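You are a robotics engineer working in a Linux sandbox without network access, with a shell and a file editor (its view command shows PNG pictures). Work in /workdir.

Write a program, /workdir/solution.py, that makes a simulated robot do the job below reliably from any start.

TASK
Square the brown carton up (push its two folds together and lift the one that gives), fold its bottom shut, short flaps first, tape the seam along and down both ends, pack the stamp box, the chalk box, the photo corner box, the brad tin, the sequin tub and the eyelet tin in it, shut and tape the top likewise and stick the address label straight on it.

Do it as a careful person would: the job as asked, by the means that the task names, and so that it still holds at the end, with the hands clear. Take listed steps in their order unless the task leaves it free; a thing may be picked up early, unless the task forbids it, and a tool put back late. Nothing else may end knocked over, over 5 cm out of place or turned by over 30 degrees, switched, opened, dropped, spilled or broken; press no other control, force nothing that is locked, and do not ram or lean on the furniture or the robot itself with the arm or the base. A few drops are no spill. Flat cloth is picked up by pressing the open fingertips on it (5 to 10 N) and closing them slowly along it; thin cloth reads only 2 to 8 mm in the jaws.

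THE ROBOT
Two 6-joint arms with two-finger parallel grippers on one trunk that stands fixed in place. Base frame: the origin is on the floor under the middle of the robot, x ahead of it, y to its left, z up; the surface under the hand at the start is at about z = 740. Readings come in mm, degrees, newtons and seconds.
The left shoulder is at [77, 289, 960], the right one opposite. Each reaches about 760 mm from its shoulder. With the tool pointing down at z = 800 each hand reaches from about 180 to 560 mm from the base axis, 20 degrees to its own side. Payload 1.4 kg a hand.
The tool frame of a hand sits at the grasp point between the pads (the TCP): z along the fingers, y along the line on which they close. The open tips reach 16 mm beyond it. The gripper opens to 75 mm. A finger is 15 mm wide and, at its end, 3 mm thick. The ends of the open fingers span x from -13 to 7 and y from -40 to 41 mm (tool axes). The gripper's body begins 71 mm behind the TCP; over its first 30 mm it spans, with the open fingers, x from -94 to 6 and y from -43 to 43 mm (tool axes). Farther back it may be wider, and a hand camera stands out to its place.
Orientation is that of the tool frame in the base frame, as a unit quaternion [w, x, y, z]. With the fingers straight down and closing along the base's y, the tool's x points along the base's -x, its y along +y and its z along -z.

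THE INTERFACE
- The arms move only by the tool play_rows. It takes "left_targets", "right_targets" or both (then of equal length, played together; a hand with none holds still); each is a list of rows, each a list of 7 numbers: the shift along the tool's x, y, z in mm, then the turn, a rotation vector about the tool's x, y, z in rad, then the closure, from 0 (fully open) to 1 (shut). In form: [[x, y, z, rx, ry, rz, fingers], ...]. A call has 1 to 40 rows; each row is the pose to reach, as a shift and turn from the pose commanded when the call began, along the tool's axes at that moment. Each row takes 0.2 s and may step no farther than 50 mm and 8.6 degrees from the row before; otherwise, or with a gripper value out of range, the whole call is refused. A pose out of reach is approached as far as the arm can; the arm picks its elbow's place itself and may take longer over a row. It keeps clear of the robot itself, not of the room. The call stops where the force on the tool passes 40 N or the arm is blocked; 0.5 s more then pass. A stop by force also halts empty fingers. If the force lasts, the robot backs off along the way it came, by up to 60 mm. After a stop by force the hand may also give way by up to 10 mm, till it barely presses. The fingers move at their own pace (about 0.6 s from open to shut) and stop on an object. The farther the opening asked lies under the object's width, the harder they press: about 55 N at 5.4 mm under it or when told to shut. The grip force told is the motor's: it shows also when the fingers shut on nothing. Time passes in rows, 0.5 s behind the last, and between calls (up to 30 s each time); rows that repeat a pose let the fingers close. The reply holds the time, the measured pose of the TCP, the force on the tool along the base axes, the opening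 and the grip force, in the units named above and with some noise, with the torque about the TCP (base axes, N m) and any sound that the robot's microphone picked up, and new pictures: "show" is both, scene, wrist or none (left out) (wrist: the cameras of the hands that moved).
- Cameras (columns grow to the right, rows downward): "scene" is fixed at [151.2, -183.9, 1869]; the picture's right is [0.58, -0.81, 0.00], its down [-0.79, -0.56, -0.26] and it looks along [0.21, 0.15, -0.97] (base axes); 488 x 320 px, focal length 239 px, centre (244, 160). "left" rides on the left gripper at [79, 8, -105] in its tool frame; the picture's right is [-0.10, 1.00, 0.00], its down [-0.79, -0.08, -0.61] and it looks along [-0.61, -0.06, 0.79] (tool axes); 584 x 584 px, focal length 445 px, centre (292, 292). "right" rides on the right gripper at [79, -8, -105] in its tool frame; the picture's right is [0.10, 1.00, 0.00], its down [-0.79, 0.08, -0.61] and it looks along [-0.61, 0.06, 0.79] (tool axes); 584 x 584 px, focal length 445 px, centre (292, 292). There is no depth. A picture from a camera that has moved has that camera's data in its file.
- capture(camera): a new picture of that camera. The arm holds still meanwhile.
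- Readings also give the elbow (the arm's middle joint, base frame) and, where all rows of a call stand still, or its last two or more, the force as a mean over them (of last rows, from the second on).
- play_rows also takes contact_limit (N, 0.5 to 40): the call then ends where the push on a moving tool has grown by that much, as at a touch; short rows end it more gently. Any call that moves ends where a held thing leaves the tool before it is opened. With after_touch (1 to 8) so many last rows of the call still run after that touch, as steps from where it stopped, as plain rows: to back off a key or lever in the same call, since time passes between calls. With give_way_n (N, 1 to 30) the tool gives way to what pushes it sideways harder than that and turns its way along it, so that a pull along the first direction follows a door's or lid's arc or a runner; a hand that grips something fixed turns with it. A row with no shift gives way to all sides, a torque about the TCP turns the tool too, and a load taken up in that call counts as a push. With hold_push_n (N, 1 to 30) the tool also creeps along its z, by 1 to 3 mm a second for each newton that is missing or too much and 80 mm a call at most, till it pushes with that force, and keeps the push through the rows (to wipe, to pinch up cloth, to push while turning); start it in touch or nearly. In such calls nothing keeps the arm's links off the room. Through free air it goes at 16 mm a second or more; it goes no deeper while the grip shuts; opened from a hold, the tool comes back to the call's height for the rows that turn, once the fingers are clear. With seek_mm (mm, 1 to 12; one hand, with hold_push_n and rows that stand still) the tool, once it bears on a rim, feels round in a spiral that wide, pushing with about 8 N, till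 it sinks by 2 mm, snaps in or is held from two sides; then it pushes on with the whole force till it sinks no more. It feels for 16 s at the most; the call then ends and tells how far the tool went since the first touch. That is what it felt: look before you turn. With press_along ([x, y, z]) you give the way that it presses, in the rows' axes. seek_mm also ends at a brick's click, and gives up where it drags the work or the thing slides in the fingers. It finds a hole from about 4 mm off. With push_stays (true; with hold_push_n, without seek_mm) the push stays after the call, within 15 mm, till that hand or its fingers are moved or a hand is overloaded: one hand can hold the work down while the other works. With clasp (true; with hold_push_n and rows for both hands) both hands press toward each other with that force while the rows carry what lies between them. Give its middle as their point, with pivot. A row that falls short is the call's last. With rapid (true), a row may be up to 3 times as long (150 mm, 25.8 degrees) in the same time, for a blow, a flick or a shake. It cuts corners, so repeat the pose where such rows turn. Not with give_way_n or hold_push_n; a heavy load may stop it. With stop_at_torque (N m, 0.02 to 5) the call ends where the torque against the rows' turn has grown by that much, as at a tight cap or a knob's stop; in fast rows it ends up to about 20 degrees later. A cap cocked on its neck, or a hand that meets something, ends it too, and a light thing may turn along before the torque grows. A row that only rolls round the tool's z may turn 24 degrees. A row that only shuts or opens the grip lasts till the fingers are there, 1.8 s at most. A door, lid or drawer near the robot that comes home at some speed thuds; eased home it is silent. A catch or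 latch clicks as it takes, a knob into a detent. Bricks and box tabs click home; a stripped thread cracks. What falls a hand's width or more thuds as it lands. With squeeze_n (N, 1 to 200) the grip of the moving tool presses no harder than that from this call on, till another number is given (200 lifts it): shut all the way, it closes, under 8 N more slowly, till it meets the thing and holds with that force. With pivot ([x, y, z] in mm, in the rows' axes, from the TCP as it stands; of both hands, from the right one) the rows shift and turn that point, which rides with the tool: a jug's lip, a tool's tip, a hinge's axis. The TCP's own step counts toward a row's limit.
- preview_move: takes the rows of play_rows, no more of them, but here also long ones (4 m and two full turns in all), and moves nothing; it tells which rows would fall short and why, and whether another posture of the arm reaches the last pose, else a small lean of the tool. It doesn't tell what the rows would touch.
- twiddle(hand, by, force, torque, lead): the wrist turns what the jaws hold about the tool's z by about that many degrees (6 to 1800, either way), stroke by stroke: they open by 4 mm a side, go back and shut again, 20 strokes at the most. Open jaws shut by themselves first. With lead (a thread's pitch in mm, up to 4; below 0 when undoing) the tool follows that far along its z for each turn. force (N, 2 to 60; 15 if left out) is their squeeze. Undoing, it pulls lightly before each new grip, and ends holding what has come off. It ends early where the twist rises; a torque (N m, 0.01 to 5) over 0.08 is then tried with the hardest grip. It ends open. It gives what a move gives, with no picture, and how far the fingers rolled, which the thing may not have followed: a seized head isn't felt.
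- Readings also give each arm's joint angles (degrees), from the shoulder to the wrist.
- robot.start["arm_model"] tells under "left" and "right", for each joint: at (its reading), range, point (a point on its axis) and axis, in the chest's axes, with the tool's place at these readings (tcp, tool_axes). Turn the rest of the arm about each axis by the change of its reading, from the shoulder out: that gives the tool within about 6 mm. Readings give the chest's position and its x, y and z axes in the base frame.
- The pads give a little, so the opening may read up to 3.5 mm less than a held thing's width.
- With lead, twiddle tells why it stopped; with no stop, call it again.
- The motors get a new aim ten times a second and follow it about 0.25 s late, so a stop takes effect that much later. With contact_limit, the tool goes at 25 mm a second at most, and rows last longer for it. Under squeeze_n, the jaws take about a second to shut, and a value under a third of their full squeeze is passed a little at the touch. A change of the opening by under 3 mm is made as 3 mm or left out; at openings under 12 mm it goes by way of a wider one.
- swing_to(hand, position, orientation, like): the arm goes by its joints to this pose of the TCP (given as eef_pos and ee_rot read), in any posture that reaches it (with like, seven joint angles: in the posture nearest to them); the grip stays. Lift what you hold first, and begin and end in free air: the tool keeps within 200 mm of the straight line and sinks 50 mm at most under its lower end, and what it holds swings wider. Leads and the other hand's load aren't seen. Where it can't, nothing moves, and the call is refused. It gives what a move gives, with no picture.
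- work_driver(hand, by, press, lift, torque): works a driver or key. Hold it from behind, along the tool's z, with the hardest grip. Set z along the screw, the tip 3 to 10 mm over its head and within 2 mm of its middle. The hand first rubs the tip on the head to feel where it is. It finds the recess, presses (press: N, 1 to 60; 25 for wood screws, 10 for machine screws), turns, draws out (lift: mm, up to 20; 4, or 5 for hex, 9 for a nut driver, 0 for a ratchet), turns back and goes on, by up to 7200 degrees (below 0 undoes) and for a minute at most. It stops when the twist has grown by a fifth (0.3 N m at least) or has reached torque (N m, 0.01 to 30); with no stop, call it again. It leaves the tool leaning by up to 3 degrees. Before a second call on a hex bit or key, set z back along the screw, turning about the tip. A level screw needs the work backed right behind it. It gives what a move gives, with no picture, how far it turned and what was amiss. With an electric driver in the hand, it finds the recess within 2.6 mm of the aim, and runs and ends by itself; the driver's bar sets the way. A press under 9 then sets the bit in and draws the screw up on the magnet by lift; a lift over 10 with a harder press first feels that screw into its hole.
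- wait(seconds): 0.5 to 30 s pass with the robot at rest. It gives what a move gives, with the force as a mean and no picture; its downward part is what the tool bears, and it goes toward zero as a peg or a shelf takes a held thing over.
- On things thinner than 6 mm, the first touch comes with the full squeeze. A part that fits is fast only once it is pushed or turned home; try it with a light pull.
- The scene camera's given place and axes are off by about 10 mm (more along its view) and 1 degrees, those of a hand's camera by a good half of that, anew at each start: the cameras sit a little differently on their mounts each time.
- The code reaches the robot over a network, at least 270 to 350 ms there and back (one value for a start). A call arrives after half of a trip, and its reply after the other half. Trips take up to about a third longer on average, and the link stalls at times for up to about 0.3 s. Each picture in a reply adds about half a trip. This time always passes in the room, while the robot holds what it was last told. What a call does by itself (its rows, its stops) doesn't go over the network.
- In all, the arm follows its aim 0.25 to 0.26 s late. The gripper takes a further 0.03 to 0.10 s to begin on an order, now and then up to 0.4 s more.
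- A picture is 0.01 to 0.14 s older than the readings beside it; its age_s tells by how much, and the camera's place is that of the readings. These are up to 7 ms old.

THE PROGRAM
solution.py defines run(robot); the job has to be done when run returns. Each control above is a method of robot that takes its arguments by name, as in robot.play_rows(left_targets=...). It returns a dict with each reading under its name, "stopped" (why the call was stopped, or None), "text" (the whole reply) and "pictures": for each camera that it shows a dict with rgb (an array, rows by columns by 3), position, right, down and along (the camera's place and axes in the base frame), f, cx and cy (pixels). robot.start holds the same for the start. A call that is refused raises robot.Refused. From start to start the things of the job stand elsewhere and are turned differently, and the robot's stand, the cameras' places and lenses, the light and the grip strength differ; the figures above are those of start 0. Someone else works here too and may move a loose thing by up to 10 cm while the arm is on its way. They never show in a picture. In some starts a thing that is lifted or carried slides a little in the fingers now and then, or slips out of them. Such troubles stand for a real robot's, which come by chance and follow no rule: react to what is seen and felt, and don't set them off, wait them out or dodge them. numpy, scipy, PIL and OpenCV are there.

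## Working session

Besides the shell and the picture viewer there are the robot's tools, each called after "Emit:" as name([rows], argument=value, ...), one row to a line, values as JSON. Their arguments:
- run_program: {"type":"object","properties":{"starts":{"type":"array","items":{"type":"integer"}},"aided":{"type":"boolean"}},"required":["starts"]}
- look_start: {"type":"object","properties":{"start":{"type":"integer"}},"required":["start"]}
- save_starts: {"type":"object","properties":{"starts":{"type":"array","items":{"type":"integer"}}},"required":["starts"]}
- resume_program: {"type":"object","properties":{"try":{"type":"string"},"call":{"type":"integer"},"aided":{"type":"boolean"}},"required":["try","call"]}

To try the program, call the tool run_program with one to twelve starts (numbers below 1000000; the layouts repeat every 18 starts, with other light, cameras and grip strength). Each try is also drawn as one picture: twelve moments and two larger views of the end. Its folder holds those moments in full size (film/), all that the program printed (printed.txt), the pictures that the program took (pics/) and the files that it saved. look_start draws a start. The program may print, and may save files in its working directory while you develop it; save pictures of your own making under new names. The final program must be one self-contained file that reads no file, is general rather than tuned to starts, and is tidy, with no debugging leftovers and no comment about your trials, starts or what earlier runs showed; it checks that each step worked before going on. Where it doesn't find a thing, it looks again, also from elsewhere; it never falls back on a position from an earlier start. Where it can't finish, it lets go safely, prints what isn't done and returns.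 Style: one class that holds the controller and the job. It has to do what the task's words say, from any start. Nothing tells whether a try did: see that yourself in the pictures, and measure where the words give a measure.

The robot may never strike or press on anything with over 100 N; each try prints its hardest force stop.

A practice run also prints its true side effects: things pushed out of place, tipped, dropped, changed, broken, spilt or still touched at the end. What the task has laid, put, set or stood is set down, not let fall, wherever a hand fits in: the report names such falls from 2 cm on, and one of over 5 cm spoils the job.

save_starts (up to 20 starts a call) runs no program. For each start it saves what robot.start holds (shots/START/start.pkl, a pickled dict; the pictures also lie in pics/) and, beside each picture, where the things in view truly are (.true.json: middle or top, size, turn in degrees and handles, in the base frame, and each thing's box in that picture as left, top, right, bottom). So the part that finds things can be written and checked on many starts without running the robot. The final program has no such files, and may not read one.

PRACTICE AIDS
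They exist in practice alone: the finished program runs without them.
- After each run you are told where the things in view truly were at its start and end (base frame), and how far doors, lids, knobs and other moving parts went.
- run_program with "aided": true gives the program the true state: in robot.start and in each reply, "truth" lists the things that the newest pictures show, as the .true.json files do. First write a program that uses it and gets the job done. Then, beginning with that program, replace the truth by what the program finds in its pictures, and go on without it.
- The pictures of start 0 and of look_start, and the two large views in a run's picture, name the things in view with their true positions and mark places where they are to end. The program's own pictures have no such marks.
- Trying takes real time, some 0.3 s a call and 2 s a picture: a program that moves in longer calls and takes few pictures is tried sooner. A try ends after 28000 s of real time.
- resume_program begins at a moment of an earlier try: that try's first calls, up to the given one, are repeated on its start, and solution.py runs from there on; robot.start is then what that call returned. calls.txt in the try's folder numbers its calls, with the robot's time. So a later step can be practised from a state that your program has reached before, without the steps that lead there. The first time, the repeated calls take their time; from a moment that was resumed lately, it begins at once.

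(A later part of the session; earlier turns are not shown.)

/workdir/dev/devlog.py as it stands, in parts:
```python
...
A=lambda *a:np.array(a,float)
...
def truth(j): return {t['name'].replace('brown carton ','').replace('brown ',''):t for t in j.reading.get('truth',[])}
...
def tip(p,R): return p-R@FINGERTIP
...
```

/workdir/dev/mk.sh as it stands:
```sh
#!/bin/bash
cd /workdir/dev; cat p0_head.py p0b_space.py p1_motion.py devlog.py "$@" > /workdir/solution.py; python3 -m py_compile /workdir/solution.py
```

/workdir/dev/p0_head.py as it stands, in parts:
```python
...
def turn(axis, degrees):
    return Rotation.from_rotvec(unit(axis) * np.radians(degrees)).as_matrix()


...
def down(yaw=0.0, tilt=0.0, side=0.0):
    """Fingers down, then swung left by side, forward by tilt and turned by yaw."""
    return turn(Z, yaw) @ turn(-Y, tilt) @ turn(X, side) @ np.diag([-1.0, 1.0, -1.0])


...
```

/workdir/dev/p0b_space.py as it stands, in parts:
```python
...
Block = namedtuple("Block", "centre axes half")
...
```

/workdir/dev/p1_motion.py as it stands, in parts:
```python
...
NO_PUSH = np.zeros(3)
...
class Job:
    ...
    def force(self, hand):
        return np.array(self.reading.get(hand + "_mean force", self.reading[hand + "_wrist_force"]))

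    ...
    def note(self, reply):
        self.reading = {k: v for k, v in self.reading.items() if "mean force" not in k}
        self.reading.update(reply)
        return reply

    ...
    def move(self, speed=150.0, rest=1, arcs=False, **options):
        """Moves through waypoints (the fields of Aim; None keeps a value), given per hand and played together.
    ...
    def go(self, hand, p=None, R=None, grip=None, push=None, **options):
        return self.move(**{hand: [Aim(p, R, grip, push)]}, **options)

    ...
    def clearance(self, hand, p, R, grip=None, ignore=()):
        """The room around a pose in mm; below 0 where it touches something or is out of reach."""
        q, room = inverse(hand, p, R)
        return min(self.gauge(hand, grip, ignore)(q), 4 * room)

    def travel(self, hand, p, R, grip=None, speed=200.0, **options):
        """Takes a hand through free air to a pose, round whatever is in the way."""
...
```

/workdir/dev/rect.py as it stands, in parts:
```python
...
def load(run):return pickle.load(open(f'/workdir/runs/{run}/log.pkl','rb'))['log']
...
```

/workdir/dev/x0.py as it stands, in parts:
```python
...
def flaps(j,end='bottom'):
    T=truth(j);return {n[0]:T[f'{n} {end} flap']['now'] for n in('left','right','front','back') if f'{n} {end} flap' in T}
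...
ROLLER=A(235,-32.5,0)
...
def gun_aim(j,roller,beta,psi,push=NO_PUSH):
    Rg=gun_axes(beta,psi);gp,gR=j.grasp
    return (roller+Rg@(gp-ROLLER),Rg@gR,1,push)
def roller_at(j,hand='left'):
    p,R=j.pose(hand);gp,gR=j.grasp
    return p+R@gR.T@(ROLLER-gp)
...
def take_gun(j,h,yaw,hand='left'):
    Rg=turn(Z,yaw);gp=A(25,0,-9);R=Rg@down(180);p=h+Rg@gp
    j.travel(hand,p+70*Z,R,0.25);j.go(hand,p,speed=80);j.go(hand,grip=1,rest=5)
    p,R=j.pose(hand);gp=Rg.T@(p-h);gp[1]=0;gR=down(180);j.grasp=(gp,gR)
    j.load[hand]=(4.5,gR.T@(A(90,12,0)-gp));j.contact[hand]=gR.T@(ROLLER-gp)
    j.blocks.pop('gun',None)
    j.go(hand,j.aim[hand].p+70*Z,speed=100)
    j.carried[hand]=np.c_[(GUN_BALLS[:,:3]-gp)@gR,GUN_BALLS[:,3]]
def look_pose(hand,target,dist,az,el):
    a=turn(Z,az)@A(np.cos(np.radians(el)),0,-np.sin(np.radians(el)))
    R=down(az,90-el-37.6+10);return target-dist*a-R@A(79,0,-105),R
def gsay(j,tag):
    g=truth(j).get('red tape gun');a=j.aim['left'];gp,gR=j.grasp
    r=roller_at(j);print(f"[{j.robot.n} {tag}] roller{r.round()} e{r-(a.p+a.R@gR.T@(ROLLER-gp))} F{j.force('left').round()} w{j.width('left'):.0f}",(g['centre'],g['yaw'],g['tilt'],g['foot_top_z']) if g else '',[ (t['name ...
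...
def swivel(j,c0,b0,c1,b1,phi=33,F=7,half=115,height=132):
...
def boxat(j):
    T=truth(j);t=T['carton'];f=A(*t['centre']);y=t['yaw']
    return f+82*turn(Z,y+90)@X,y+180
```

```bash
cd /workdir; cat dev/tile.py; ls runs | tr '\n' ' '; ls runs/050_start10/pics; python3 - <<'E'
import json,glob
for f in sorted(glob.glob('shots/*/pics/*.true.json'))[:60]:
    d=json.load(open(f))
    L=d if isinstance(d,list) else d.get('things',d)
    for t in L:
        if 'gun' in t.get('name','') or 'tape' in t.get('name',''): print(f,t)
E
```

```text
import sys,cv2,numpy as np
# tile.py out cols scale files...  (wrist pictures are turned upright)
out,cols,sc=sys.argv[1],int(sys.argv[2]),float(sys.argv[3]);ims=[]
for f in sys.argv[4:]:
    im=cv2.imread(f)
    if ('left' in f or 'right' in f) and im.shape[0]==584: im=im[::-1,::-1].copy()
    im=cv2.resize(im,None,fx=sc,fy=sc,interpolation=cv2.INTER_CUBIC if sc>1 else cv2.INTER_AREA)
    cv2.putText(im,f.split('/')[-1][:-4],(3,14),0,0.5,(0,0,255),1);ims.append(im)
H=max(i.shape[0] for i in ims);W=max(i.shape[1] for i in ims)
ims=[cv2.copyMakeBorder(i,0,H-i.shape[0],0,W-i.shape[1],0) for i in ims]
while len(ims)%cols:ims.append(np.zeros_like(ims[0]))
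cv2.imwrite(out,np.vstack([np.hstack(ims[i:i+cols]) for i in range(0,len(ims),cols)]))
002_start1 003_start1 004_start1 005_start10 005_start28 005_start46 006_start10 007_start10 008_start10 009_start10 010_start10 011_start10 012_start10 013_start10 014_start10 015_start10 016_start10 017_start10 018_start10 019_start10 020_start10 021_start10 022_start10 023_start10 024_start10 025_start10 026_start10 027_start10 028_start10 029_start10 030_start10 031_start10 032_start10 033_start10 034_start10 035_start10 036_start10 037_start10 038_start10 039_start10 040_start10 041_start10 042_start10 043_start10 044_start10 045_start10 046_start10 047_start10 048_start10 049_start10 050_start10 051_start10 117_scene.json
117_scene.png
129_right.json
129_right.png
129_scene.json
129_scene.png
130_scene.json
130_scene.png
131_scene.json
131_scene.png
132_scene.json
132_scene.png
133_scene.json
133_scene.png
134_scene.json
134_scene.png
135_right.json
135_right.png
135_scene.json
135_scene.png
shots/5/pics/000_left.true.json {'name': 'red tape gun', 'centre': [421.0, 232.0, 769.0], 'size': [307.0, 125.0, 58.0], 'yaw': 1.0, 'tilt': 0, 'foot_top_z': [740.0, 798.0], 'handles': [[328.0, 213.0, 769.0]], 'box': [0, 128, 155, 396]}
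shots/5/pics/000_right.true.json {'name': 'red tape gun', 'centre': [421.0, 232.0, 769.0], 'size': [307.0, 125.0, 58.0], 'yaw': 1.0, 'tilt': 0, 'foot_top_z': [740.0, 798.0], 'handles': [[328.0, 213.0, 769.0]]}
shots/5/pics/000_scene.true.json {'name': 'red tape gun', 'centre': [421.0, 232.0, 769.0], 'size': [307.0, 125.0, 58.0], 'yaw': 1.0, 'tilt': 0, 'foot_top_z': [740.0, 798.0], 'handles': [[328.0, 213.0, 769.0]], 'box': [147, 119, 197, 220]}
```

View /workdir/runs/051_start10/pics/057_left.png

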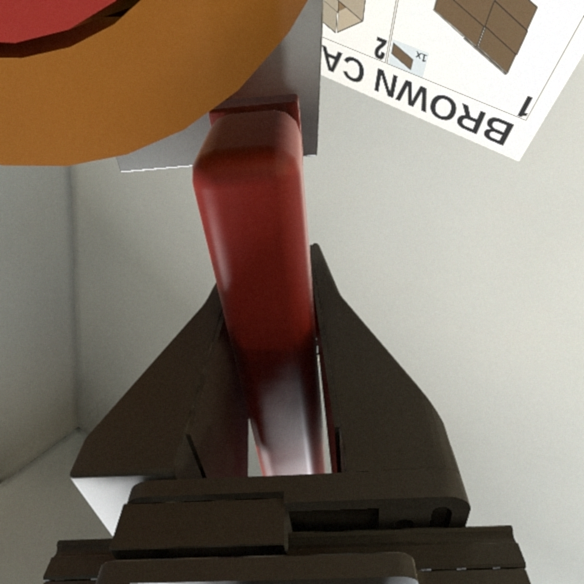

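```bash
cd /workdir; cat runs/051_start10/calls.txt | sed -n 28,46p | cut -c1-150; cat > dev/e22.py <<'E'
def experiment(j):
    j.move(right=[(None,None,None,NO_PUSH)]);j.go('right',j.aim['right'].p+60*Z)
    b=60
    tgt=A(430,60,900)
    j.travel('left',*gun_aim(j,tgt,b,-110)[:3],speed=150)
    for az,el,d in((150,10,190),(110,20,190),(60,20,190),(90,-10,190),(130,40,200)):
        p,R=look_pose('right',tgt+10*Z,d,az,el)
        try:
            j.travel('right',p,R,0,rest=2,show='wrist');print('ok',az,el,j.robot.n)
        except Trouble as e:print(az,el,e)
E
dev/mk.sh x0.py e22.py
```

```text
28 57.9 s play_rows
29 60.2 s play_rows
30 62.2 s play_rows
31 63.5 s play_rows
32 65.0 s play_rows
33 66.7 s play_rows
34 73.3 s play_rows
35 75.5 s play_rows
36 78.0 s play_rows
37 80.2 s play_rows
38 86.8 s play_rows
39 89.1 s play_rows
40 91.2 s play_rows
41 93.4 s play_rows
42 95.7 s play_rows
43 98.6 s play_rows
44 101.1 s play_rows
```

Emit:
resume_program(try="051_start10", call=44, aided=true)

```text
start 10: the program ran to its end; ended at 122 s after 6 calls; force stops 0; side effects: swap gun is still touched; picture: runs/052_start10/film.png
truly, at the start (base frame, mm): brown carton middle [425.0, 120.0, 743.0], turned -90.0 degrees; stamp box middle [292.0, -210.0, 756.0], turned -115.0 degrees; brown carton inside top [380.0, 120.0, 825.0], turned -90.0 degrees; chalk box middle [455.0, -221.0, 752.0], turned 52.0 degrees; photo corner box middle [447.0, -447.0, 757.0], turned -46.0 degrees; brad tin middle [598.0, -246.0, 752.0], turned -57.0 degrees; sequin tub middle [318.0, -399.0, 759.0], turned -71.0 degrees; eyelet tin middle [584.0, 459.0, 755.0], turned -74.0 degrees; address label middle [545.0, -358.0, 815.0], turned -90.0 degrees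; brown carton left bottom flap middle [338.0, 150.0, 750.0], turned to 0.0 degrees (shut 90.0, open 0.0); brown carton front bottom flap middle [334.0, 120.0, 743.0], turned to 0.0 degrees (shut 90.0, open 0.0); brown carton left wall middle [425.0, 150.0, 750.0], turned to 2.0 degrees (shut 90.0, open 0.0); brown carton back bottom flap middle [334.0, -40.0, 753.0], turned to 0.0 degrees (shut 90.0, open 0.0); brown carton back wall middle [425.0, -40.0, 753.0], turned to 178.0 degrees (shut 90.0, open 0.0); brown carton left top flap middle [512.0, 150.0, 750.0], turned to 0.0 degrees (shut 90.0, open 0.0); brown carton front top flap middle [516.0, 120.0, 743.0], turned to 0.0 degrees (shut 90.0, open 0.0)
truly, at the end (base frame, mm): brown carton middle [423.0, 119.0, 743.0], turned -85.0 degrees; stamp box middle [292.0, -210.0, 756.0], turned -115.0 degrees; brown carton inside top [379.0, 115.0, 825.0], turned -85.0 degrees; chalk box middle [455.0, -221.0, 752.0], turned 52.0 degrees; photo corner box middle [447.0, -447.0, 757.0], turned -46.0 degrees; brad tin middle [598.0, -246.0, 752.0], turned -57.0 degrees; sequin tub middle [318.0, -399.0, 759.0], turned -71.0 degrees; eyelet tin middle [591.0, 476.0, 755.0], turned -81.0 degrees; address label middle [545.0, -358.0, 815.0], turned -90.0 degrees; red tape gun middle [409.0, 60.0, 1018.0], turned -140.0 degrees; brown carton back wall middle [438.0, -40.0, 753.0], turned to 178.0 degrees (shut 90.0, open 0.0); brown carton back bottom flap middle [347.0, -49.0, 753.0], turned to 0.0 degrees (shut 90.0, open 0.0); brown carton back top flap middle [529.0, -32.0, 753.0], turned to 0.3 degrees (shut 90.0, open 0.0); brown carton left wall middle [421.0, 149.0, 750.0], turned to 2.0 degrees (shut 90.0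, open 0.0); brown carton front bottom flap middle [332.0, 111.0, 743.0], turned to -0.0 degrees (shut 90.0, open 0.0); brown carton front top flap middle [514.0, 127.0, 743.0], turned to 0.0 degrees (shut 90.0, open 0.0)
truly, parts that move: brown carton left bottom flap turns from 90 (shut) to 0 (open) degrees: 0 at the start, 0 to 0 on the way, 0 at the end; brown carton front bottom flap turns from 90 (shut) to 0 (open) degrees: 0 at the start, 0 to 0 on the way, -0 at the end; brown carton left wall turns from 90 (shut) to 0 (open) degrees: 2 at the start, 2 to 2 on the way, 2 at the end; brown carton back bottom flap turns from 90 (shut) to 0 (open) degrees: 0 at the start, 0 to 0 on the way, 0 at the end; brown carton back wall turns from 90 (shut) to 0 (open) degrees: 178 at the start, 178 to 178 on the way, 178 at the end; brown carton left top flap turns from 90 (shut) to 0 (open) degrees: 0 at the start, 0 to 0.4 on the way, 0.3 at the end; brown carton front top flap turns from 90 (shut) to 0 (open) degrees: 0 at the start, 0 to 0.1 on the way, 0 at the end; brown carton back top flap turns from 90 (shut) to 0 (open) degrees: 0 at the start, 0 to 0.4 on the way, 0.3 at the end
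state 0.0 /workdir/runs/051_start10/states.pkl
150 10 the right hand cannot reach [478.  32. 942.]
ok 110 20 4
ok 60 20 5
ok 90 -10 6
130 40 the right hand cannot reach [456.  29. 972.]
```

```bash
cd /workdir; ls runs/052_start10/pics; python3 dev/tile.py v/a.png 3 1 runs/052_start10/pics/0[5-9]*_right.png
```

```text
060_left.json
060_left.png
060_scene.json
060_scene.png
065_right.json
065_right.png
066_right.json
066_right.png
068_right.json
068_right.png
```

View /workdir/v/a.png

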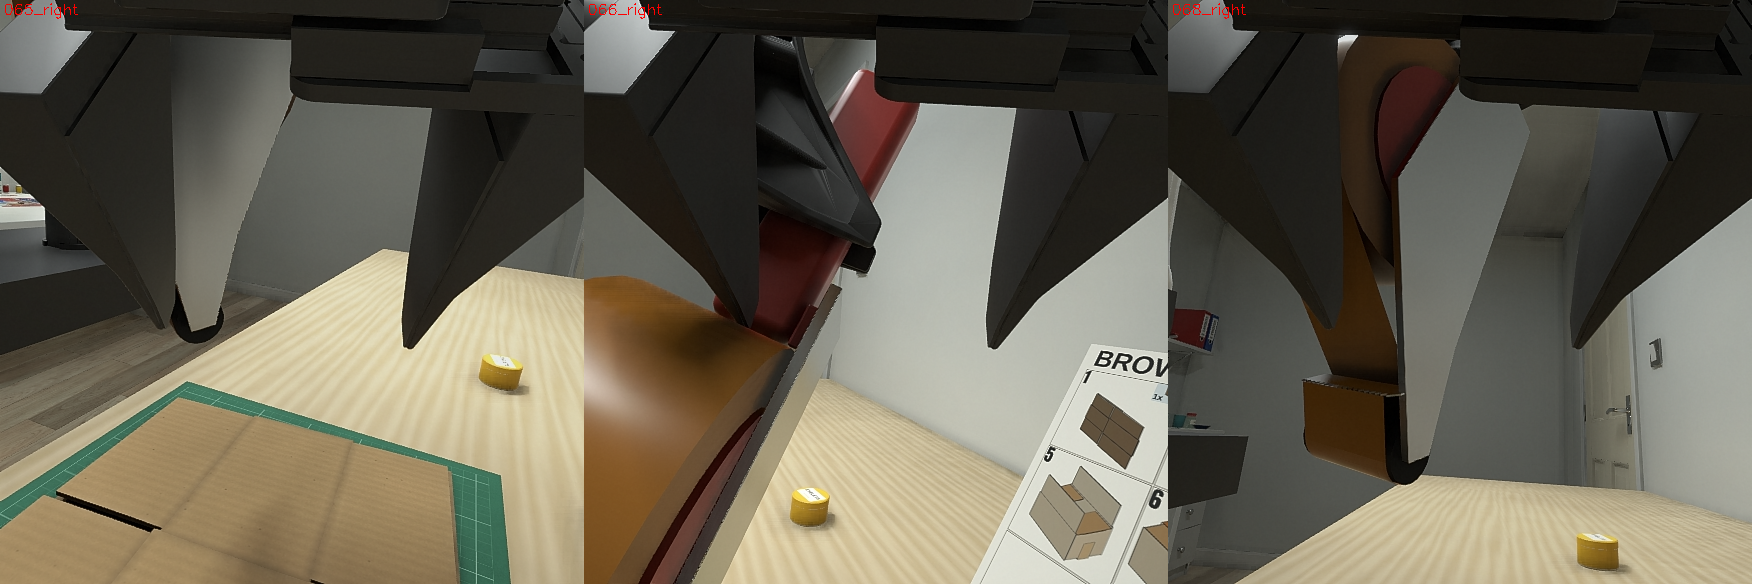

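```bash
cd /workdir; cat > dev/e22.py <<'E'
def experiment(j):
    j.move(right=[(None,None,None,NO_PUSH)]);j.go('right',j.aim['right'].p+60*Z)
    j.travel('right',*look_pose('right',A(430,80,760),330,50,50),0)
    for p0,b,psi,F,psi2 in((A(400,60,765),60,-60,10,-110),(A(430,-20,765),60,-150,10,-150),(A(350,20,765),60,-100,16,-100)):
        s=turn(Z,b)@X
        try:
            j.travel('left',*gun_aim(j,p0+40*Z,b,psi)[:3],speed=150)
            j.move(left=[gun_aim(j,p0+5*Z,b,psi)],speed=40,rest=2)
            j.move(left=[gun_aim(j,p0,b,psi,-F*Z)],speed=40,rest=12,show='scene');gsay(j,'press')
            j.move(left=[gun_aim(j,p0+40*s,b,psi2,-F*Z)],speed=40,rest=2,show='scene');gsay(j,'40')
            j.move(left=[gun_aim(j,p0+90*s,b,psi2,-F*Z)],speed=40,rest=2,show='scene');gsay(j,'90')
            j.move(left=[gun_aim(j,p0+90*s+30*Z,b,psi2)],speed=40,rest=2,show='scene');gsay(j,'lift')
            j.note(j.robot.capture(camera='right'))
        except Trouble as e:print(e)
E
dev/mk.sh x0.py e22.py
```

```text
(no output)
```

Emit:
resume_program(try="051_start10", call=44, aided=true)

```text
start 10: the program ran to its end; ended at 127 s after 10 calls; force stops 0; side effects: swap gun is still touched; picture: runs/053_start10/film.png
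truly, at the start (base frame, mm): brown carton middle [425.0, 120.0, 743.0], turned -90.0 degrees; stamp box middle [292.0, -210.0, 756.0], turned -115.0 degrees; brown carton inside top [380.0, 120.0, 825.0], turned -90.0 degrees; chalk box middle [455.0, -221.0, 752.0], turned 52.0 degrees; photo corner box middle [447.0, -447.0, 757.0], turned -46.0 degrees; brad tin middle [598.0, -246.0, 752.0], turned -57.0 degrees; sequin tub middle [318.0, -399.0, 759.0], turned -71.0 degrees; eyelet tin middle [584.0, 459.0, 755.0], turned -74.0 degrees; address label middle [545.0, -358.0, 815.0], turned -90.0 degrees; brown carton left bottom flap middle [338.0, 150.0, 750.0], turned to 0.0 degrees (shut 90.0, open 0.0); brown carton front bottom flap middle [334.0, 120.0, 743.0], turned to 0.0 degrees (shut 90.0, open 0.0); brown carton left wall middle [425.0, 150.0, 750.0], turned to 2.0 degrees (shut 90.0, open 0.0); brown carton back bottom flap middle [334.0, -40.0, 753.0], turned to 0.0 degrees (shut 90.0, open 0.0); brown carton back wall middle [425.0, -40.0, 753.0], turned to 178.0 degrees (shut 90.0, open 0.0); brown carton left top flap middle [512.0, 150.0, 750.0], turned to 0.0 degrees (shut 90.0, open 0.0); brown carton front top flap middle [516.0, 120.0, 743.0], turned to 0.0 degrees (shut 90.0, open 0.0)
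truly, at the end (base frame, mm): brown carton middle [423.0, 119.0, 743.0], turned -85.0 degrees; stamp box middle [292.0, -210.0, 756.0], turned -115.0 degrees; brown carton inside top [379.0, 115.0, 825.0], turned -85.0 degrees; chalk box middle [455.0, -221.0, 752.0], turned 52.0 degrees; photo corner box middle [447.0, -447.0, 757.0], turned -46.0 degrees; brad tin middle [598.0, -246.0, 752.0], turned -57.0 degrees; eyelet tin middle [591.0, 476.0, 755.0], turned -81.0 degrees; address label middle [545.0, -358.0, 815.0], turned -90.0 degrees; red tape gun middle [517.0, 139.0, 909.0], turned -122.0 degrees; brown carton back bottom flap middle [347.0, -49.0, 753.0], turned to 0.0 degrees (shut 90.0, open 0.0); brown carton back wall middle [438.0, -40.0, 753.0], turned to 178.0 degrees (shut 90.0, open 0.0); brown carton left top flap middle [508.0, 157.0, 750.0], turned to 0.3 degrees (shut 90.0, open 0.0); brown carton front top flap middle [514.0, 127.0, 743.0], turned to 0.0 degrees (shut 90.0, open 0.0); brown carton front bottom flap middle [332.0, 111.0, 743.0], turned to 0.0 degrees (shut 90.0, open 0.0); brown carton left bottom flap middle [333.0, 141.0, 750.0], turned to 0.0 degrees (shut 90.0, open 0.0); brown carton left wall middle [420.0, 149.0, 750.0], turned to 2.0 degrees (shut 90.0, open 0.0)
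truly, parts that move: brown carton left bottom flap turns from 90 (shut) to 0 (open) degrees: 0 at the start, 0 to 0 on the way, 0 at the end; brown carton front bottom flap turns from 90 (shut) to 0 (open) degrees: 0 at the start, 0 to 0 on the way, 0 at the end; brown carton left wall turns from 90 (shut) to 0 (open) degrees: 2 at the start, 2 to 2 on the way, 2 at the end; brown carton back bottom flap turns from 90 (shut) to 0 (open) degrees: 0 at the start, 0 to 0 on the way, 0 at the end; brown carton back wall turns from 90 (shut) to 0 (open) degrees: 178 at the start, 178 to 178 on the way, 178 at the end; brown carton left top flap turns from 90 (shut) to 0 (open) degrees: 0 at the start, 0 to 0.3 on the way, 0.3 at the end; brown carton front top flap turns from 90 (shut) to 0 (open) degrees: 0 at the start, 0 to 0 on the way, 0 at the end; brown carton right top flap turns from 90 (shut) to 0 (open) degrees: 0.1 at the start, 0.1 to 0.1 on the way, 0.1 at the end
state 0.0 /workdir/runs/052_start10/states.pkl
the left hand finds no way to [343. -61. 971.]
[6 press] roller[426. -21. 761.] e[-3.8 -0.9 -3.5] F[-5.  2. 10.] w22 ([471.0, 60.0, 877.0], -122.0, 89, [748.0, 1005.0]) []
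[7 40] roller[442.  12. 762.] e[-7.8 -3.  -2.5] F[-6. -1.  9.] w22 ([488.0, 92.0, 878.0], -123.0, 89, [749.0, 1006.0]) []
[8 90] roller[467.  55. 762.] e[-7.6 -3.1 -3.1] F[-7. -2.  9.] w22 ([513.0, 134.0, 878.0], -123.0, 89, [750.0, 1006.0]) []
[9 lift] roller[477.  60. 795.] e[ 1.7  1.7 -0.4] F[  6.  -1. -10.] w22 ([517.0, 139.0, 909.0], -122.0, 90, [778.0, 1041.0]) []
the left hand finds no way to [ 362.   18. 1018.]
```

```bash
cd /workdir; ls runs/053_start10/pics; cat > dev/e22.py <<'E'
def experiment(j):
    j.move(right=[(None,None,None,NO_PUSH)]);j.go('right',j.aim['right'].p+60*Z)
    j.travel('right',A(420,-300,950),down(0,30),0)
    for p0,b,psi,F,psi2 in((A(450,60,765),60,-60,10,-110),(A(380,20,765),60,-100,16,-100),(A(440,-20,765),60,-48,8,-48)):
        s=turn(Z,b)@X
        try:
            j.travel('left',*gun_aim(j,p0+40*Z,b,psi)[:3],speed=150)
            j.move(left=[gun_aim(j,p0+5*Z,b,psi)],speed=40,rest=2)
            j.move(left=[gun_aim(j,p0,b,psi,-F*Z)],speed=40,rest=12,show='scene');gsay(j,'press')
            j.move(left=[gun_aim(j,p0+40*s,b,psi2,-F*Z)],speed=40,rest=2,show='scene');gsay(j,'40')
            j.move(left=[gun_aim(j,p0+90*s,b,psi2,-F*Z)],speed=40,rest=2,show='scene');gsay(j,'90')
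            j.move(left=[gun_aim(j,p0+90*s+30*Z,b,psi2)],speed=40,rest=2,show='scene');gsay(j,'lift')
        except Trouble as e:print(e)
    j.travel('right',*look_pose('right',A(430,60,760),300,60,40),0,show='wrist')
E
dev/mk.sh x0.py e22.py;  python3 dev/tile.py v/a.png 3 1 runs/053_start10/pics/*_right.png
```

```text
061_left.json
061_left.png
061_scene.json
061_scene.png
069_scene.json
069_scene.png
070_scene.json
070_scene.png
071_scene.json
071_scene.png
072_scene.json
072_scene.png
073_right.json
073_right.png
```

Emit:
resume_program(try="051_start10", call=44, aided=true)

```text
start 10: the program ran to its end; ended at 169 s after 22 calls; force stops 0; side effects: swap gun is still touched; picture: runs/054_start10/film.png
truly, at the start (base frame, mm): brown carton middle [425.0, 120.0, 743.0], turned -90.0 degrees; stamp box middle [292.0, -210.0, 756.0], turned -115.0 degrees; brown carton inside top [380.0, 120.0, 825.0], turned -90.0 degrees; chalk box middle [455.0, -221.0, 752.0], turned 52.0 degrees; photo corner box middle [447.0, -447.0, 757.0], turned -46.0 degrees; brad tin middle [598.0, -246.0, 752.0], turned -57.0 degrees; sequin tub middle [318.0, -399.0, 759.0], turned -71.0 degrees; eyelet tin middle [584.0, 459.0, 755.0], turned -74.0 degrees; address label middle [545.0, -358.0, 815.0], turned -90.0 degrees; brown carton left bottom flap middle [338.0, 150.0, 750.0], turned to 0.0 degrees (shut 90.0, open 0.0); brown carton front bottom flap middle [334.0, 120.0, 743.0], turned to 0.0 degrees (shut 90.0, open 0.0); brown carton left wall middle [425.0, 150.0, 750.0], turned to 2.0 degrees (shut 90.0, open 0.0); brown carton back bottom flap middle [334.0, -40.0, 753.0], turned to 0.0 degrees (shut 90.0, open 0.0); brown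 carton back wall middle [425.0, -40.0, 753.0], turned to 178.0 degrees (shut 90.0, open 0.0); brown carton left top flap middle [512.0, 150.0, 750.0], turned to 0.0 degrees (shut 90.0, open 0.0); brown carton front top flap middle [516.0, 120.0, 743.0], turned to 0.0 degrees (shut 90.0, open 0.0)
truly, at the end (base frame, mm): brown carton middle [423.0, 119.0, 747.0], turned -85.0 degrees; stamp box middle [292.0, -210.0, 756.0], turned -115.0 degrees; brown carton inside top [379.0, 112.0, 829.0], turned -85.0 degrees; chalk box middle [455.0, -221.0, 752.0], turned 52.0 degrees; photo corner box middle [447.0, -447.0, 757.0], turned -46.0 degrees; brad tin middle [598.0, -246.0, 752.0], turned -57.0 degrees; sequin tub middle [318.0, -399.0, 759.0], turned -71.0 degrees; eyelet tin middle [591.0, 476.0, 755.0], turned -81.0 degrees; address label middle [545.0, -358.0, 815.0], turned -90.0 degrees; red tape gun middle [408.0, -41.0, 841.0], turned 66.0 degrees; brown carton back wall middle [438.0, -41.0, 751.0], turned to 178.0 degrees (shut 90.0, open 0.0); brown carton back bottom flap middle [347.0, -49.0, 751.0], turned to 0.3 degrees (shut 90.0, open 0.0); brown carton back top flap middle [529.0, -32.0, 751.0], turned to 0.3 degrees (shut 90.0, open 0.0); brown carton front bottom flap middle [332.0, 110.0, 747.0], turned to 0.1 degrees (shut 90.0, open 0.0); brown carton left wall middle [420.0, 149.0, 755.0], turned to 2.0 degrees (shut 90.0, open 0.0); brown carton left bottom flap middle [333.0, 140.0, 755.0], turned to 0.0 degrees (shut 90.0, open 0.0)
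truly, parts that move: brown carton left bottom flap turns from 90 (shut) to 0 (open) degrees: 0 at the start, 0 to 0 on the way, 0 at the end; brown carton front bottom flap turns from 90 (shut) to 0 (open) degrees: 0 at the start, 0 to 0.1 on the way, 0.1 at the end; brown carton left wall turns from 90 (shut) to 0 (open) degrees: 2 at the start, 2 to 2 on the way, 2 at the end; brown carton back bottom flap turns from 90 (shut) to 0 (open) degrees: 0 at the start, 0 to 0.3 on the way, 0.3 at the end; brown carton back wall turns from 90 (shut) to 0 (open) degrees: 178 at the start, 178 to 178 on the way, 178 at the end; brown carton left top flap turns from 90 (shut) to 0 (open) degrees: 0 at the start, 0 to 0.3 on the way, 0.3 at the end; brown carton front top flap turns from 90 (shut) to 0 (open) degrees: 0 at the start, 0 to 0.1 on the way, 0 at the end; brown carton right top flap turns from 90 (shut) to 0 (open) degrees: 0.1 at the start, 0.1 to 0.1 on the way, 0.1 at the end
state 0.0 /workdir/runs/053_start10/states.pkl
[6 press] roller[448.  56. 768.] e[-2.1 -4.3  2.6] F[-0. -2. 11.] w22 ([389.0, -37.0, 862.0], 58.0, 90, [698.0, 1025.0]) []
[7 40] roller[477. 103. 768.] e[7.1 8.6 2.7] F[-4.  0.  3.] w22 ([469.0, 101.0, 915.0], -124.0, 89, [750.0, 1081.0]) []
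[8 90] roller[492. 133. 766.] e[-2.7 -5.2  1. ] F[-7. -1.  8.] w22 ([487.0, 135.0, 915.0], -126.0, 89, [748.0, 1081.0]) []
[9 lift] roller[495. 135. 797.] e[-0.  -2.7  2.5] F[ -0.  -1. -10.] w22 ([488.0, 137.0, 942.0], -127.0, 89, [776.0, 1108.0]) []
[12 press] roller[377.  19. 766.] e[-2.7 -0.6  1. ] F[-0.  2. 16.] w22 ([362.0, 1.0, 914.0], -124.0, 90, [752.0, 1076.0]) []
  TEXT 13 stopped in row 7 (left hand): the arm was blocked; the commanded pose is now the measured one
[13 40] roller[400.  49. 772.] e[-0.6  0.6 -1.1] F[ 2. -5.  7.] w22 ([378.0, 32.0, 914.0], -126.0, 90, [752.0, 1076.0]) []
  TEXT 14 stopped in row 9 (left hand): the arm was blocked; the commanded pose is now the measured one
[14 90] roller[431.  91. 769.] e[-0.5 -0.2 -0. ] F[-5. -0. 12.] w22 ([410.0, 73.0, 914.0], -126.0, 90, [752.0, 1076.0]) []
[15 lift] roller[424.  99. 792.] e[-1.4  0.7 -2.8] F[  0.   1. -11.] w22 ([405.0, 79.0, 934.0], -136.0, 87, [770.0, 1097.0]) []
[18 press] roller[434. -28. 767.] e[-5.6 -8.2  1.6] F[-3.  6. 10.] w22 ([366.0, -133.0, 837.0], 61.0, 89, [681.0, 994.0]) []
[19 40] roller[459.   1. 767.] e[ -0.7 -13.6   1.9] F[ 1. -8.  0.] w22 ([389.0, -102.0, 839.0], 59.0, 89, [682.0, 995.0]) []
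[20 90] roller[484.  41. 766.] e[ -0.6 -16.5   1.3] F[ 1. -6.  0.] w22 ([414.0, -60.0, 842.0], 58.0, 90, [684.0, 999.0]) []
[21 lift] roller[481.  55. 783.] e[ -4.1  -2.9 -11.6] F[  3.  -6. -11.] w22 ([411.0, -51.0, 850.0], 63.0, 86, [693.0, 1008.0]) []
  TEXT 22 right hand out of reach, approached as far as the arm can: row 11 (row 11: the arm would meet the other arm; short by 16.0 mm and 3.0 degrees)
```

View /workdir/v/a.png

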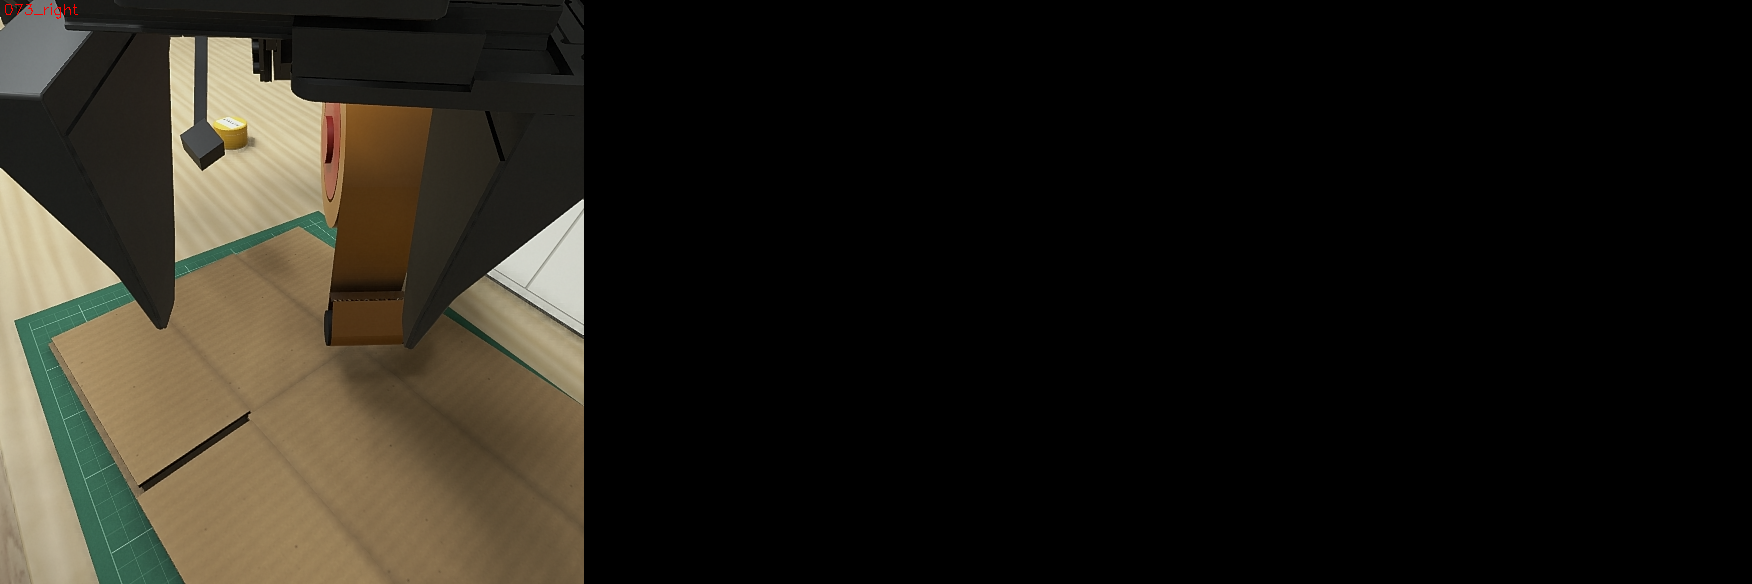

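```bash
cd /workdir; ls runs/054_start10/pics runs/054_start10/film | tr '\n' ' '; python3 dev/tile.py v/a.png 3 1 runs/054_start10/pics/*_right.png
```

```text
runs/054_start10/film: 00_99s.png 01_101s.png 02_117s.png 03_124s.png 04_127s.png 05_139s.png 06_142s.png 07_148s.png 08_158s.png 09_160s.png 10_165s.png 11_169s.png  runs/054_start10/pics: 061_left.json 061_left.png 061_scene.json 061_scene.png 068_scene.json 068_scene.png 069_scene.json 069_scene.png 070_scene.json 070_scene.png 071_scene.json 071_scene.png 074_scene.json 074_scene.png 075_scene.json 075_scene.png 076_scene.json 076_scene.png 077_scene.json 077_scene.png 080_scene.json 080_scene.png 081_scene.json 081_scene.png 082_scene.json 082_scene.png 083_scene.json 083_scene.png 084_right.json 084_right.png 
```

View /workdir/runs/054_start10/film.png

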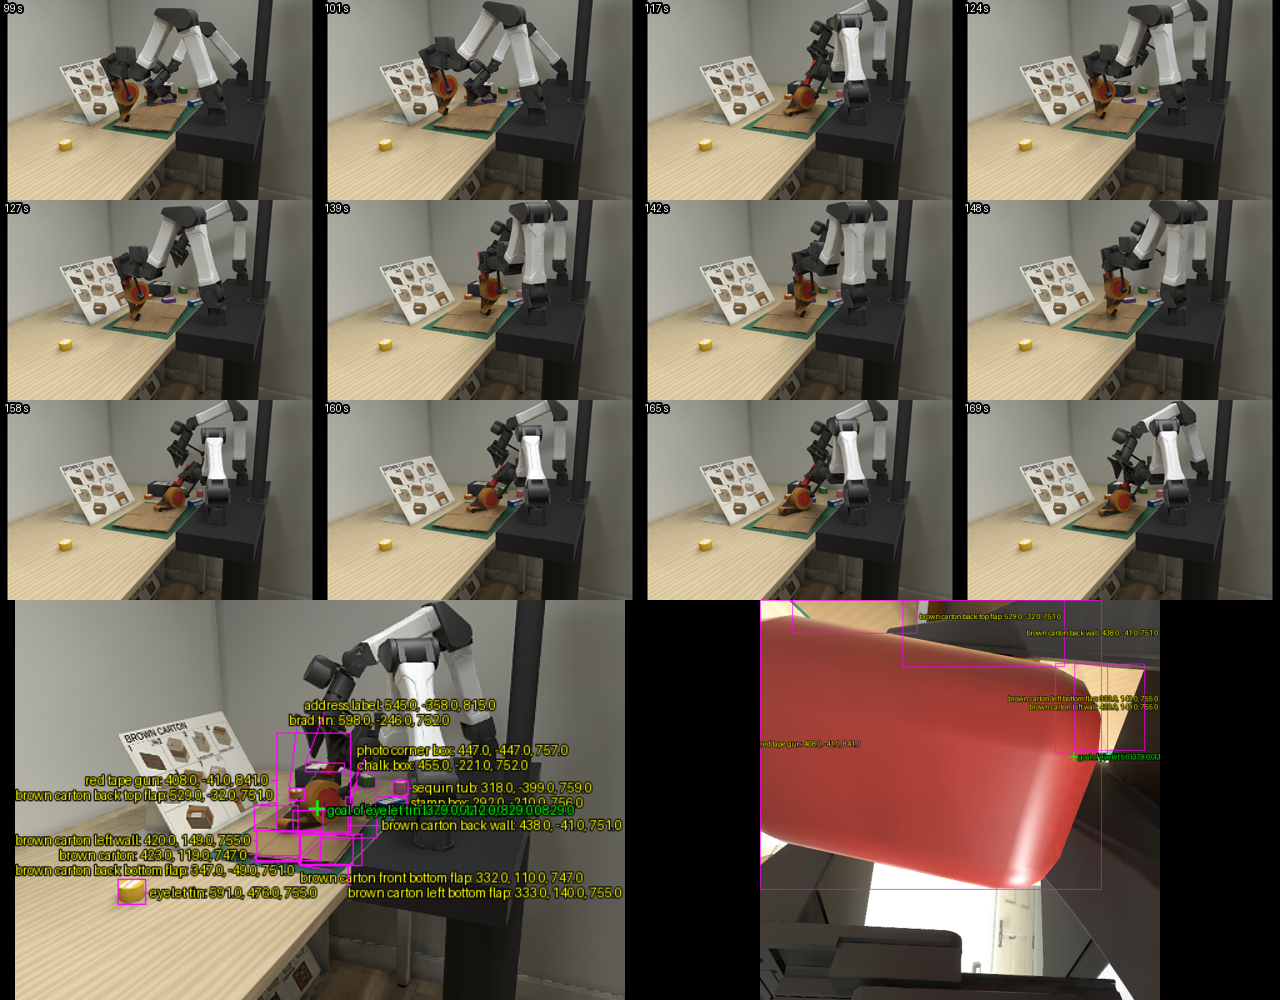

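```bash
cd /workdir; python3 - <<'E'
import cv2,numpy as np
L=[]
for f in ['04_127s','07_148s','08_158s','09_160s','10_165s','11_169s']:
    im=cv2.imread(f'runs/054_start10/film/{f}.png');h,w=im.shape[:2];print(im.shape)
    c=im[int(h*.3):int(h*.75),int(w*.3):int(w*.7)];L.append(cv2.resize(c,None,fx=600/c.shape[1],fy=600/c.shape[1],interpolation=cv2.INTER_CUBIC))
cv2.imwrite('v/a.png',np.vstack([np.hstack(L[:3]),np.hstack(L[3:])]))
E
```

```text
(400, 640, 3)
(400, 640, 3)
(400, 640, 3)
(400, 640, 3)
(400, 640, 3)
(400, 640, 3)
```

View /workdir/v/a.png

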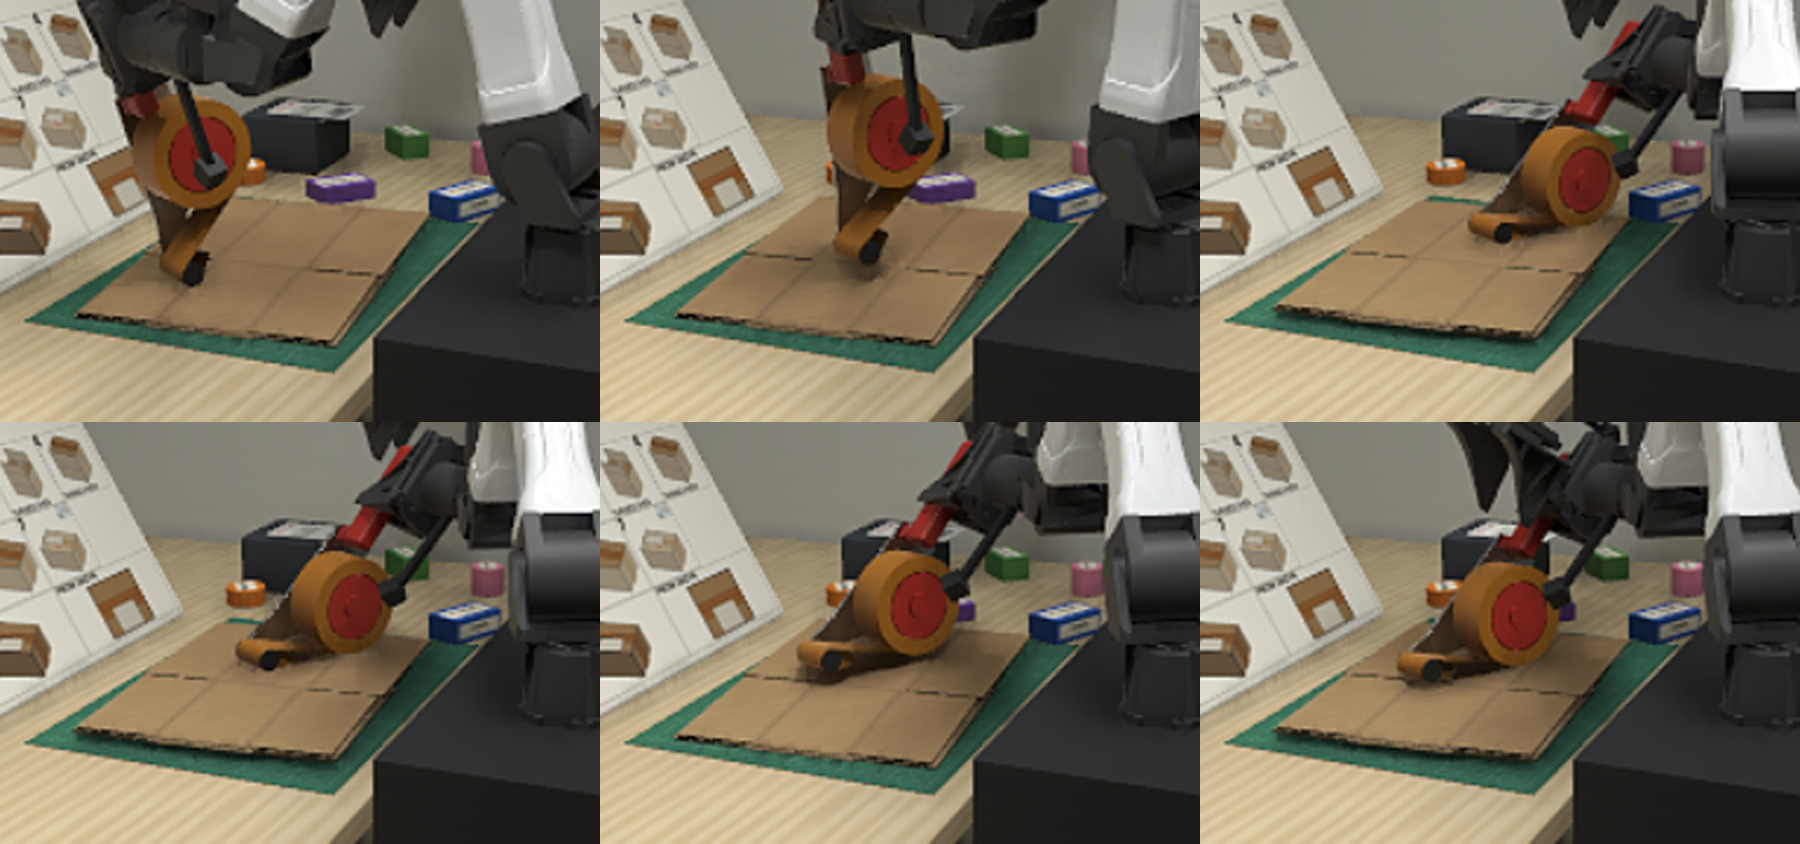

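```bash
cd /workdir; cat runs/050_start10/printed.txt | cut -c1-220; cat dev/e19.py; cat dev/k4.py | head -60
```

```text
state 0.0 /workdir/runs/049_start10/states.pkl
  TEXT 10 stopped in row 11 (right hand): the arm was blocked (hand on something outside); the commanded pose is now the measured one
[10 holder] s-162 n11 z-70 e 3 -10 F 0 0 RFz 19 {'f': 86.3, 'b': 85.2} ([368.0, 66.0, 873.0], -145.0, 90) []
[11 wall] s-89 n22 z-74 e 37 -14 F -5 -4 RFz 2 {'f': 83.1, 'b': 80.8} ([399.0, 90.0, 873.0], -145.0, 90) []
[12 up] s-87 n30 z-60 e 39 -25 F -2 -11 RFz 3 {'f': 82.5, 'b': 80.1} ([400.0, 91.0, 873.0], -146.0, 90) []
[13 up] s-87 n26 z-28 e 39 -22 F -0 -10 RFz 2 {'f': 82.0, 'b': 79.5} ([400.0, 91.0, 873.0], -146.0, 90) []
[14 top] s-88 n64 z-55 e 2 -67 F -2 -9 RFz 2 {'f': 81.4, 'b': 78.1} ([400.0, 91.0, 873.0], -146.0, 90) []
[15 top] s-80 n79 z-65 e -20 -77 F -6 -7 RFz 2 {'f': 81.5, 'b': 76.4} ([400.0, 91.0, 873.0], -146.0, 90) []
[16 holder off] s-79 n80 z-66 e -19 -78 F -5 -8 RFz -3 {'f': 66.0, 'b': 56.4} ([402.0, 94.0, 873.0], -146.0, 90) []
def experiment(j):
    c,b=A(411,5,924),34
    S=lambda a,**k:long_aims(c,b,a,rho=68,**k)
    def rep(a):
        o=f'{a}:'
        for h in HANDS:
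            n=turn(Z,b)@Y*(1 if h=='left' else -1);p,R=j.pose(h);e=p+R@FINGERTIP-(j.aim[h].p+j.aim[h].R@FINGERTIP);F=j.force(h)
            o+=' e %.0f %.0f F %.0f %.0f |'%(e@n,e[2],F@n,F[2])
        T=truth(j);print(o,flaps(j),T['carton']['centre'],T['carton']['yaw'],T['carton']['tilt'],TH(j))
    way(j,S(0,off=0),speed=30,show='scene');rep(0)
    way(j,S(5,F=4,dn=1),speed=30,show='scene');rep(5)
    for a in(12,20,30,45,60,75,90):
        way(j,S(a,F=7,dn=2.5),speed=40,rest=2,show='scene');rep(a)
    hold(j,10)
    way(j,S(70,F=3),S(45),S(30),speed=60,show='scene');rep('rest')
exec(open('k3.py').read().split("if __name__")[0])
def lead(h,q,F):
    p,R,pts,ax=forward(h,q);d=np.sum(np.cross(p+R@FINGERTIP-pts,F)*ax,1)/STIFFNESS
    return np.linalg.norm(forward(h,q+d+np.sign(d)*FRICTION_LAG)[0]-p)
for b in(20,27,35):
 for c in((370,0),(370,60),(420,0),(420,60),(420,110)):
  s=turn(Z,b)@X;res=[];GG={}
  for top in(926,850):
    qs=[inverse('left',*a[:2]) for a in gunpath(c,b,top)];GG[top]=[arm_balls('left',q,gunb) for q,r in qs],min(r for q,r in qs)
  for d in(20,30,40,50):
   for t in(25,35,45,55):
    R=down(b+d,t)
    for ds in(20,50,78):
        sc=[]
        for top in(926,850):
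            q,r=inverse('right',tip(A(*c,top)+ds*s,R),R);B=arm_balls('right',q,hand_balls(0))
            sc.append(min(2*r,*[gap_between(B,x) for x in GG[top][0][:4]]))
        res.append((round(min(sc)),d,t,ds,round(lead('right',q,-13*Z))))
  res.sort(reverse=True)
  print(b,c,'room',[round(GG[t][1]) for t in GG],'body',round(min(gap_to_blocks(x,ROBOT_BLOCKS) for x in GG[850][0])),res[0],[r for r in res if r[4]<85][:1],[r for r in res if r[1]<=40][:1])
```

```bash
cd /workdir; cat > dev/e20.py <<'E'
def experiment(j):
    c,b=A(415,-1,926),35;s=turn(Z,b)@X;n=turn(Z,b)@Y
    j.move(**{h:[(j.aim[h].p+k*30*n+70*Z,)] for h,k in(('left',1),('right',-1))},speed=100)
    j.blocks['box']=Block(A(415,-1,858),turn(Z,b),A(114,86,117))
    j.blocks['gun']=Block(A(313,552,770),np.eye(3),A(65,155,30))
    swivel(j,A(415,-1,873),35,A(415,60,873),32,height=117)
    print(boxat(j))
    c,b=A(415,60,926),32;s=turn(Z,b)@X;n=turn(Z,b)@Y
    def G(ds,dz,psi,Fs=0,Fz=0):return gun_aim(j,c+ds*s+dz*Z,b,psi,Fs*s+Fz*Z)
    def rep(tag):
        T=truth(j);a=j.aim['left'];gp,gR=j.grasp;r=roller_at(j);e=r-(a.p+a.R@gR.T@(ROLLER-gp));F=j.force('left')
        print(f"[{j.robot.n} {tag}] s{(r-c)@s:.0f} n{(r-c)@n:.0f} z{r[2]-c[2]:.0f} e {e@s:.0f} {e[2]:.0f} F {F@s:.0f} {F[2]:.0f} RFz {j.force('right')[2]:.0f} gap {j.clearance('left',*a[:2],ignore=['box']):.0f}",flaps(j),(T['carton']['centre'],T['carton']['yaw'],T['carton']['tilt']) if 'carton' in T else '',[k for k in T if 'tape' in k and 'gun' not in k])
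    j.travel('right',A(400,-220,1000),down(60,50),0)
    take_gun(j,A(332,459,769),91)
    j.travel('left',*G(-165,-60,-86)[:3],speed=150)
    R=down(b+50,55);H=lambda dz,F:(tip(c+40*s+dz*Z,R),R,0.2,-F*Z)
    j.travel('right',*H(70,0)[:3])
    j.move(right=[H(40,2),H(20,7),H(4,12)],speed=60,rest=2,show='both');rep('holder')
    j.move(left=[G(-130,-60,-86),G(-126,-60,-86,4)],speed=30,rest=3,show='scene');rep('wall')
    j.move(left=[G(-126,-35,-86,4)],speed=30,rest=2,show='scene');rep('up')
    j.move(left=[G(-126,-6,-86,4)],speed=30,rest=2,show='scene');rep('up')
    j.move(left=[G(-122,6,-88,3,-2),G(-110,12,-90,1,-4),G(-90,12,-95,0,-6)],speed=30,rest=2,show='scene');rep('top')
    j.move(left=[G(-60,12,-95,0,-8)],speed=30,rest=2,show='scene');rep('top')
E
dev/mk.sh x0.py e20.py
```

```text
(no output)
```

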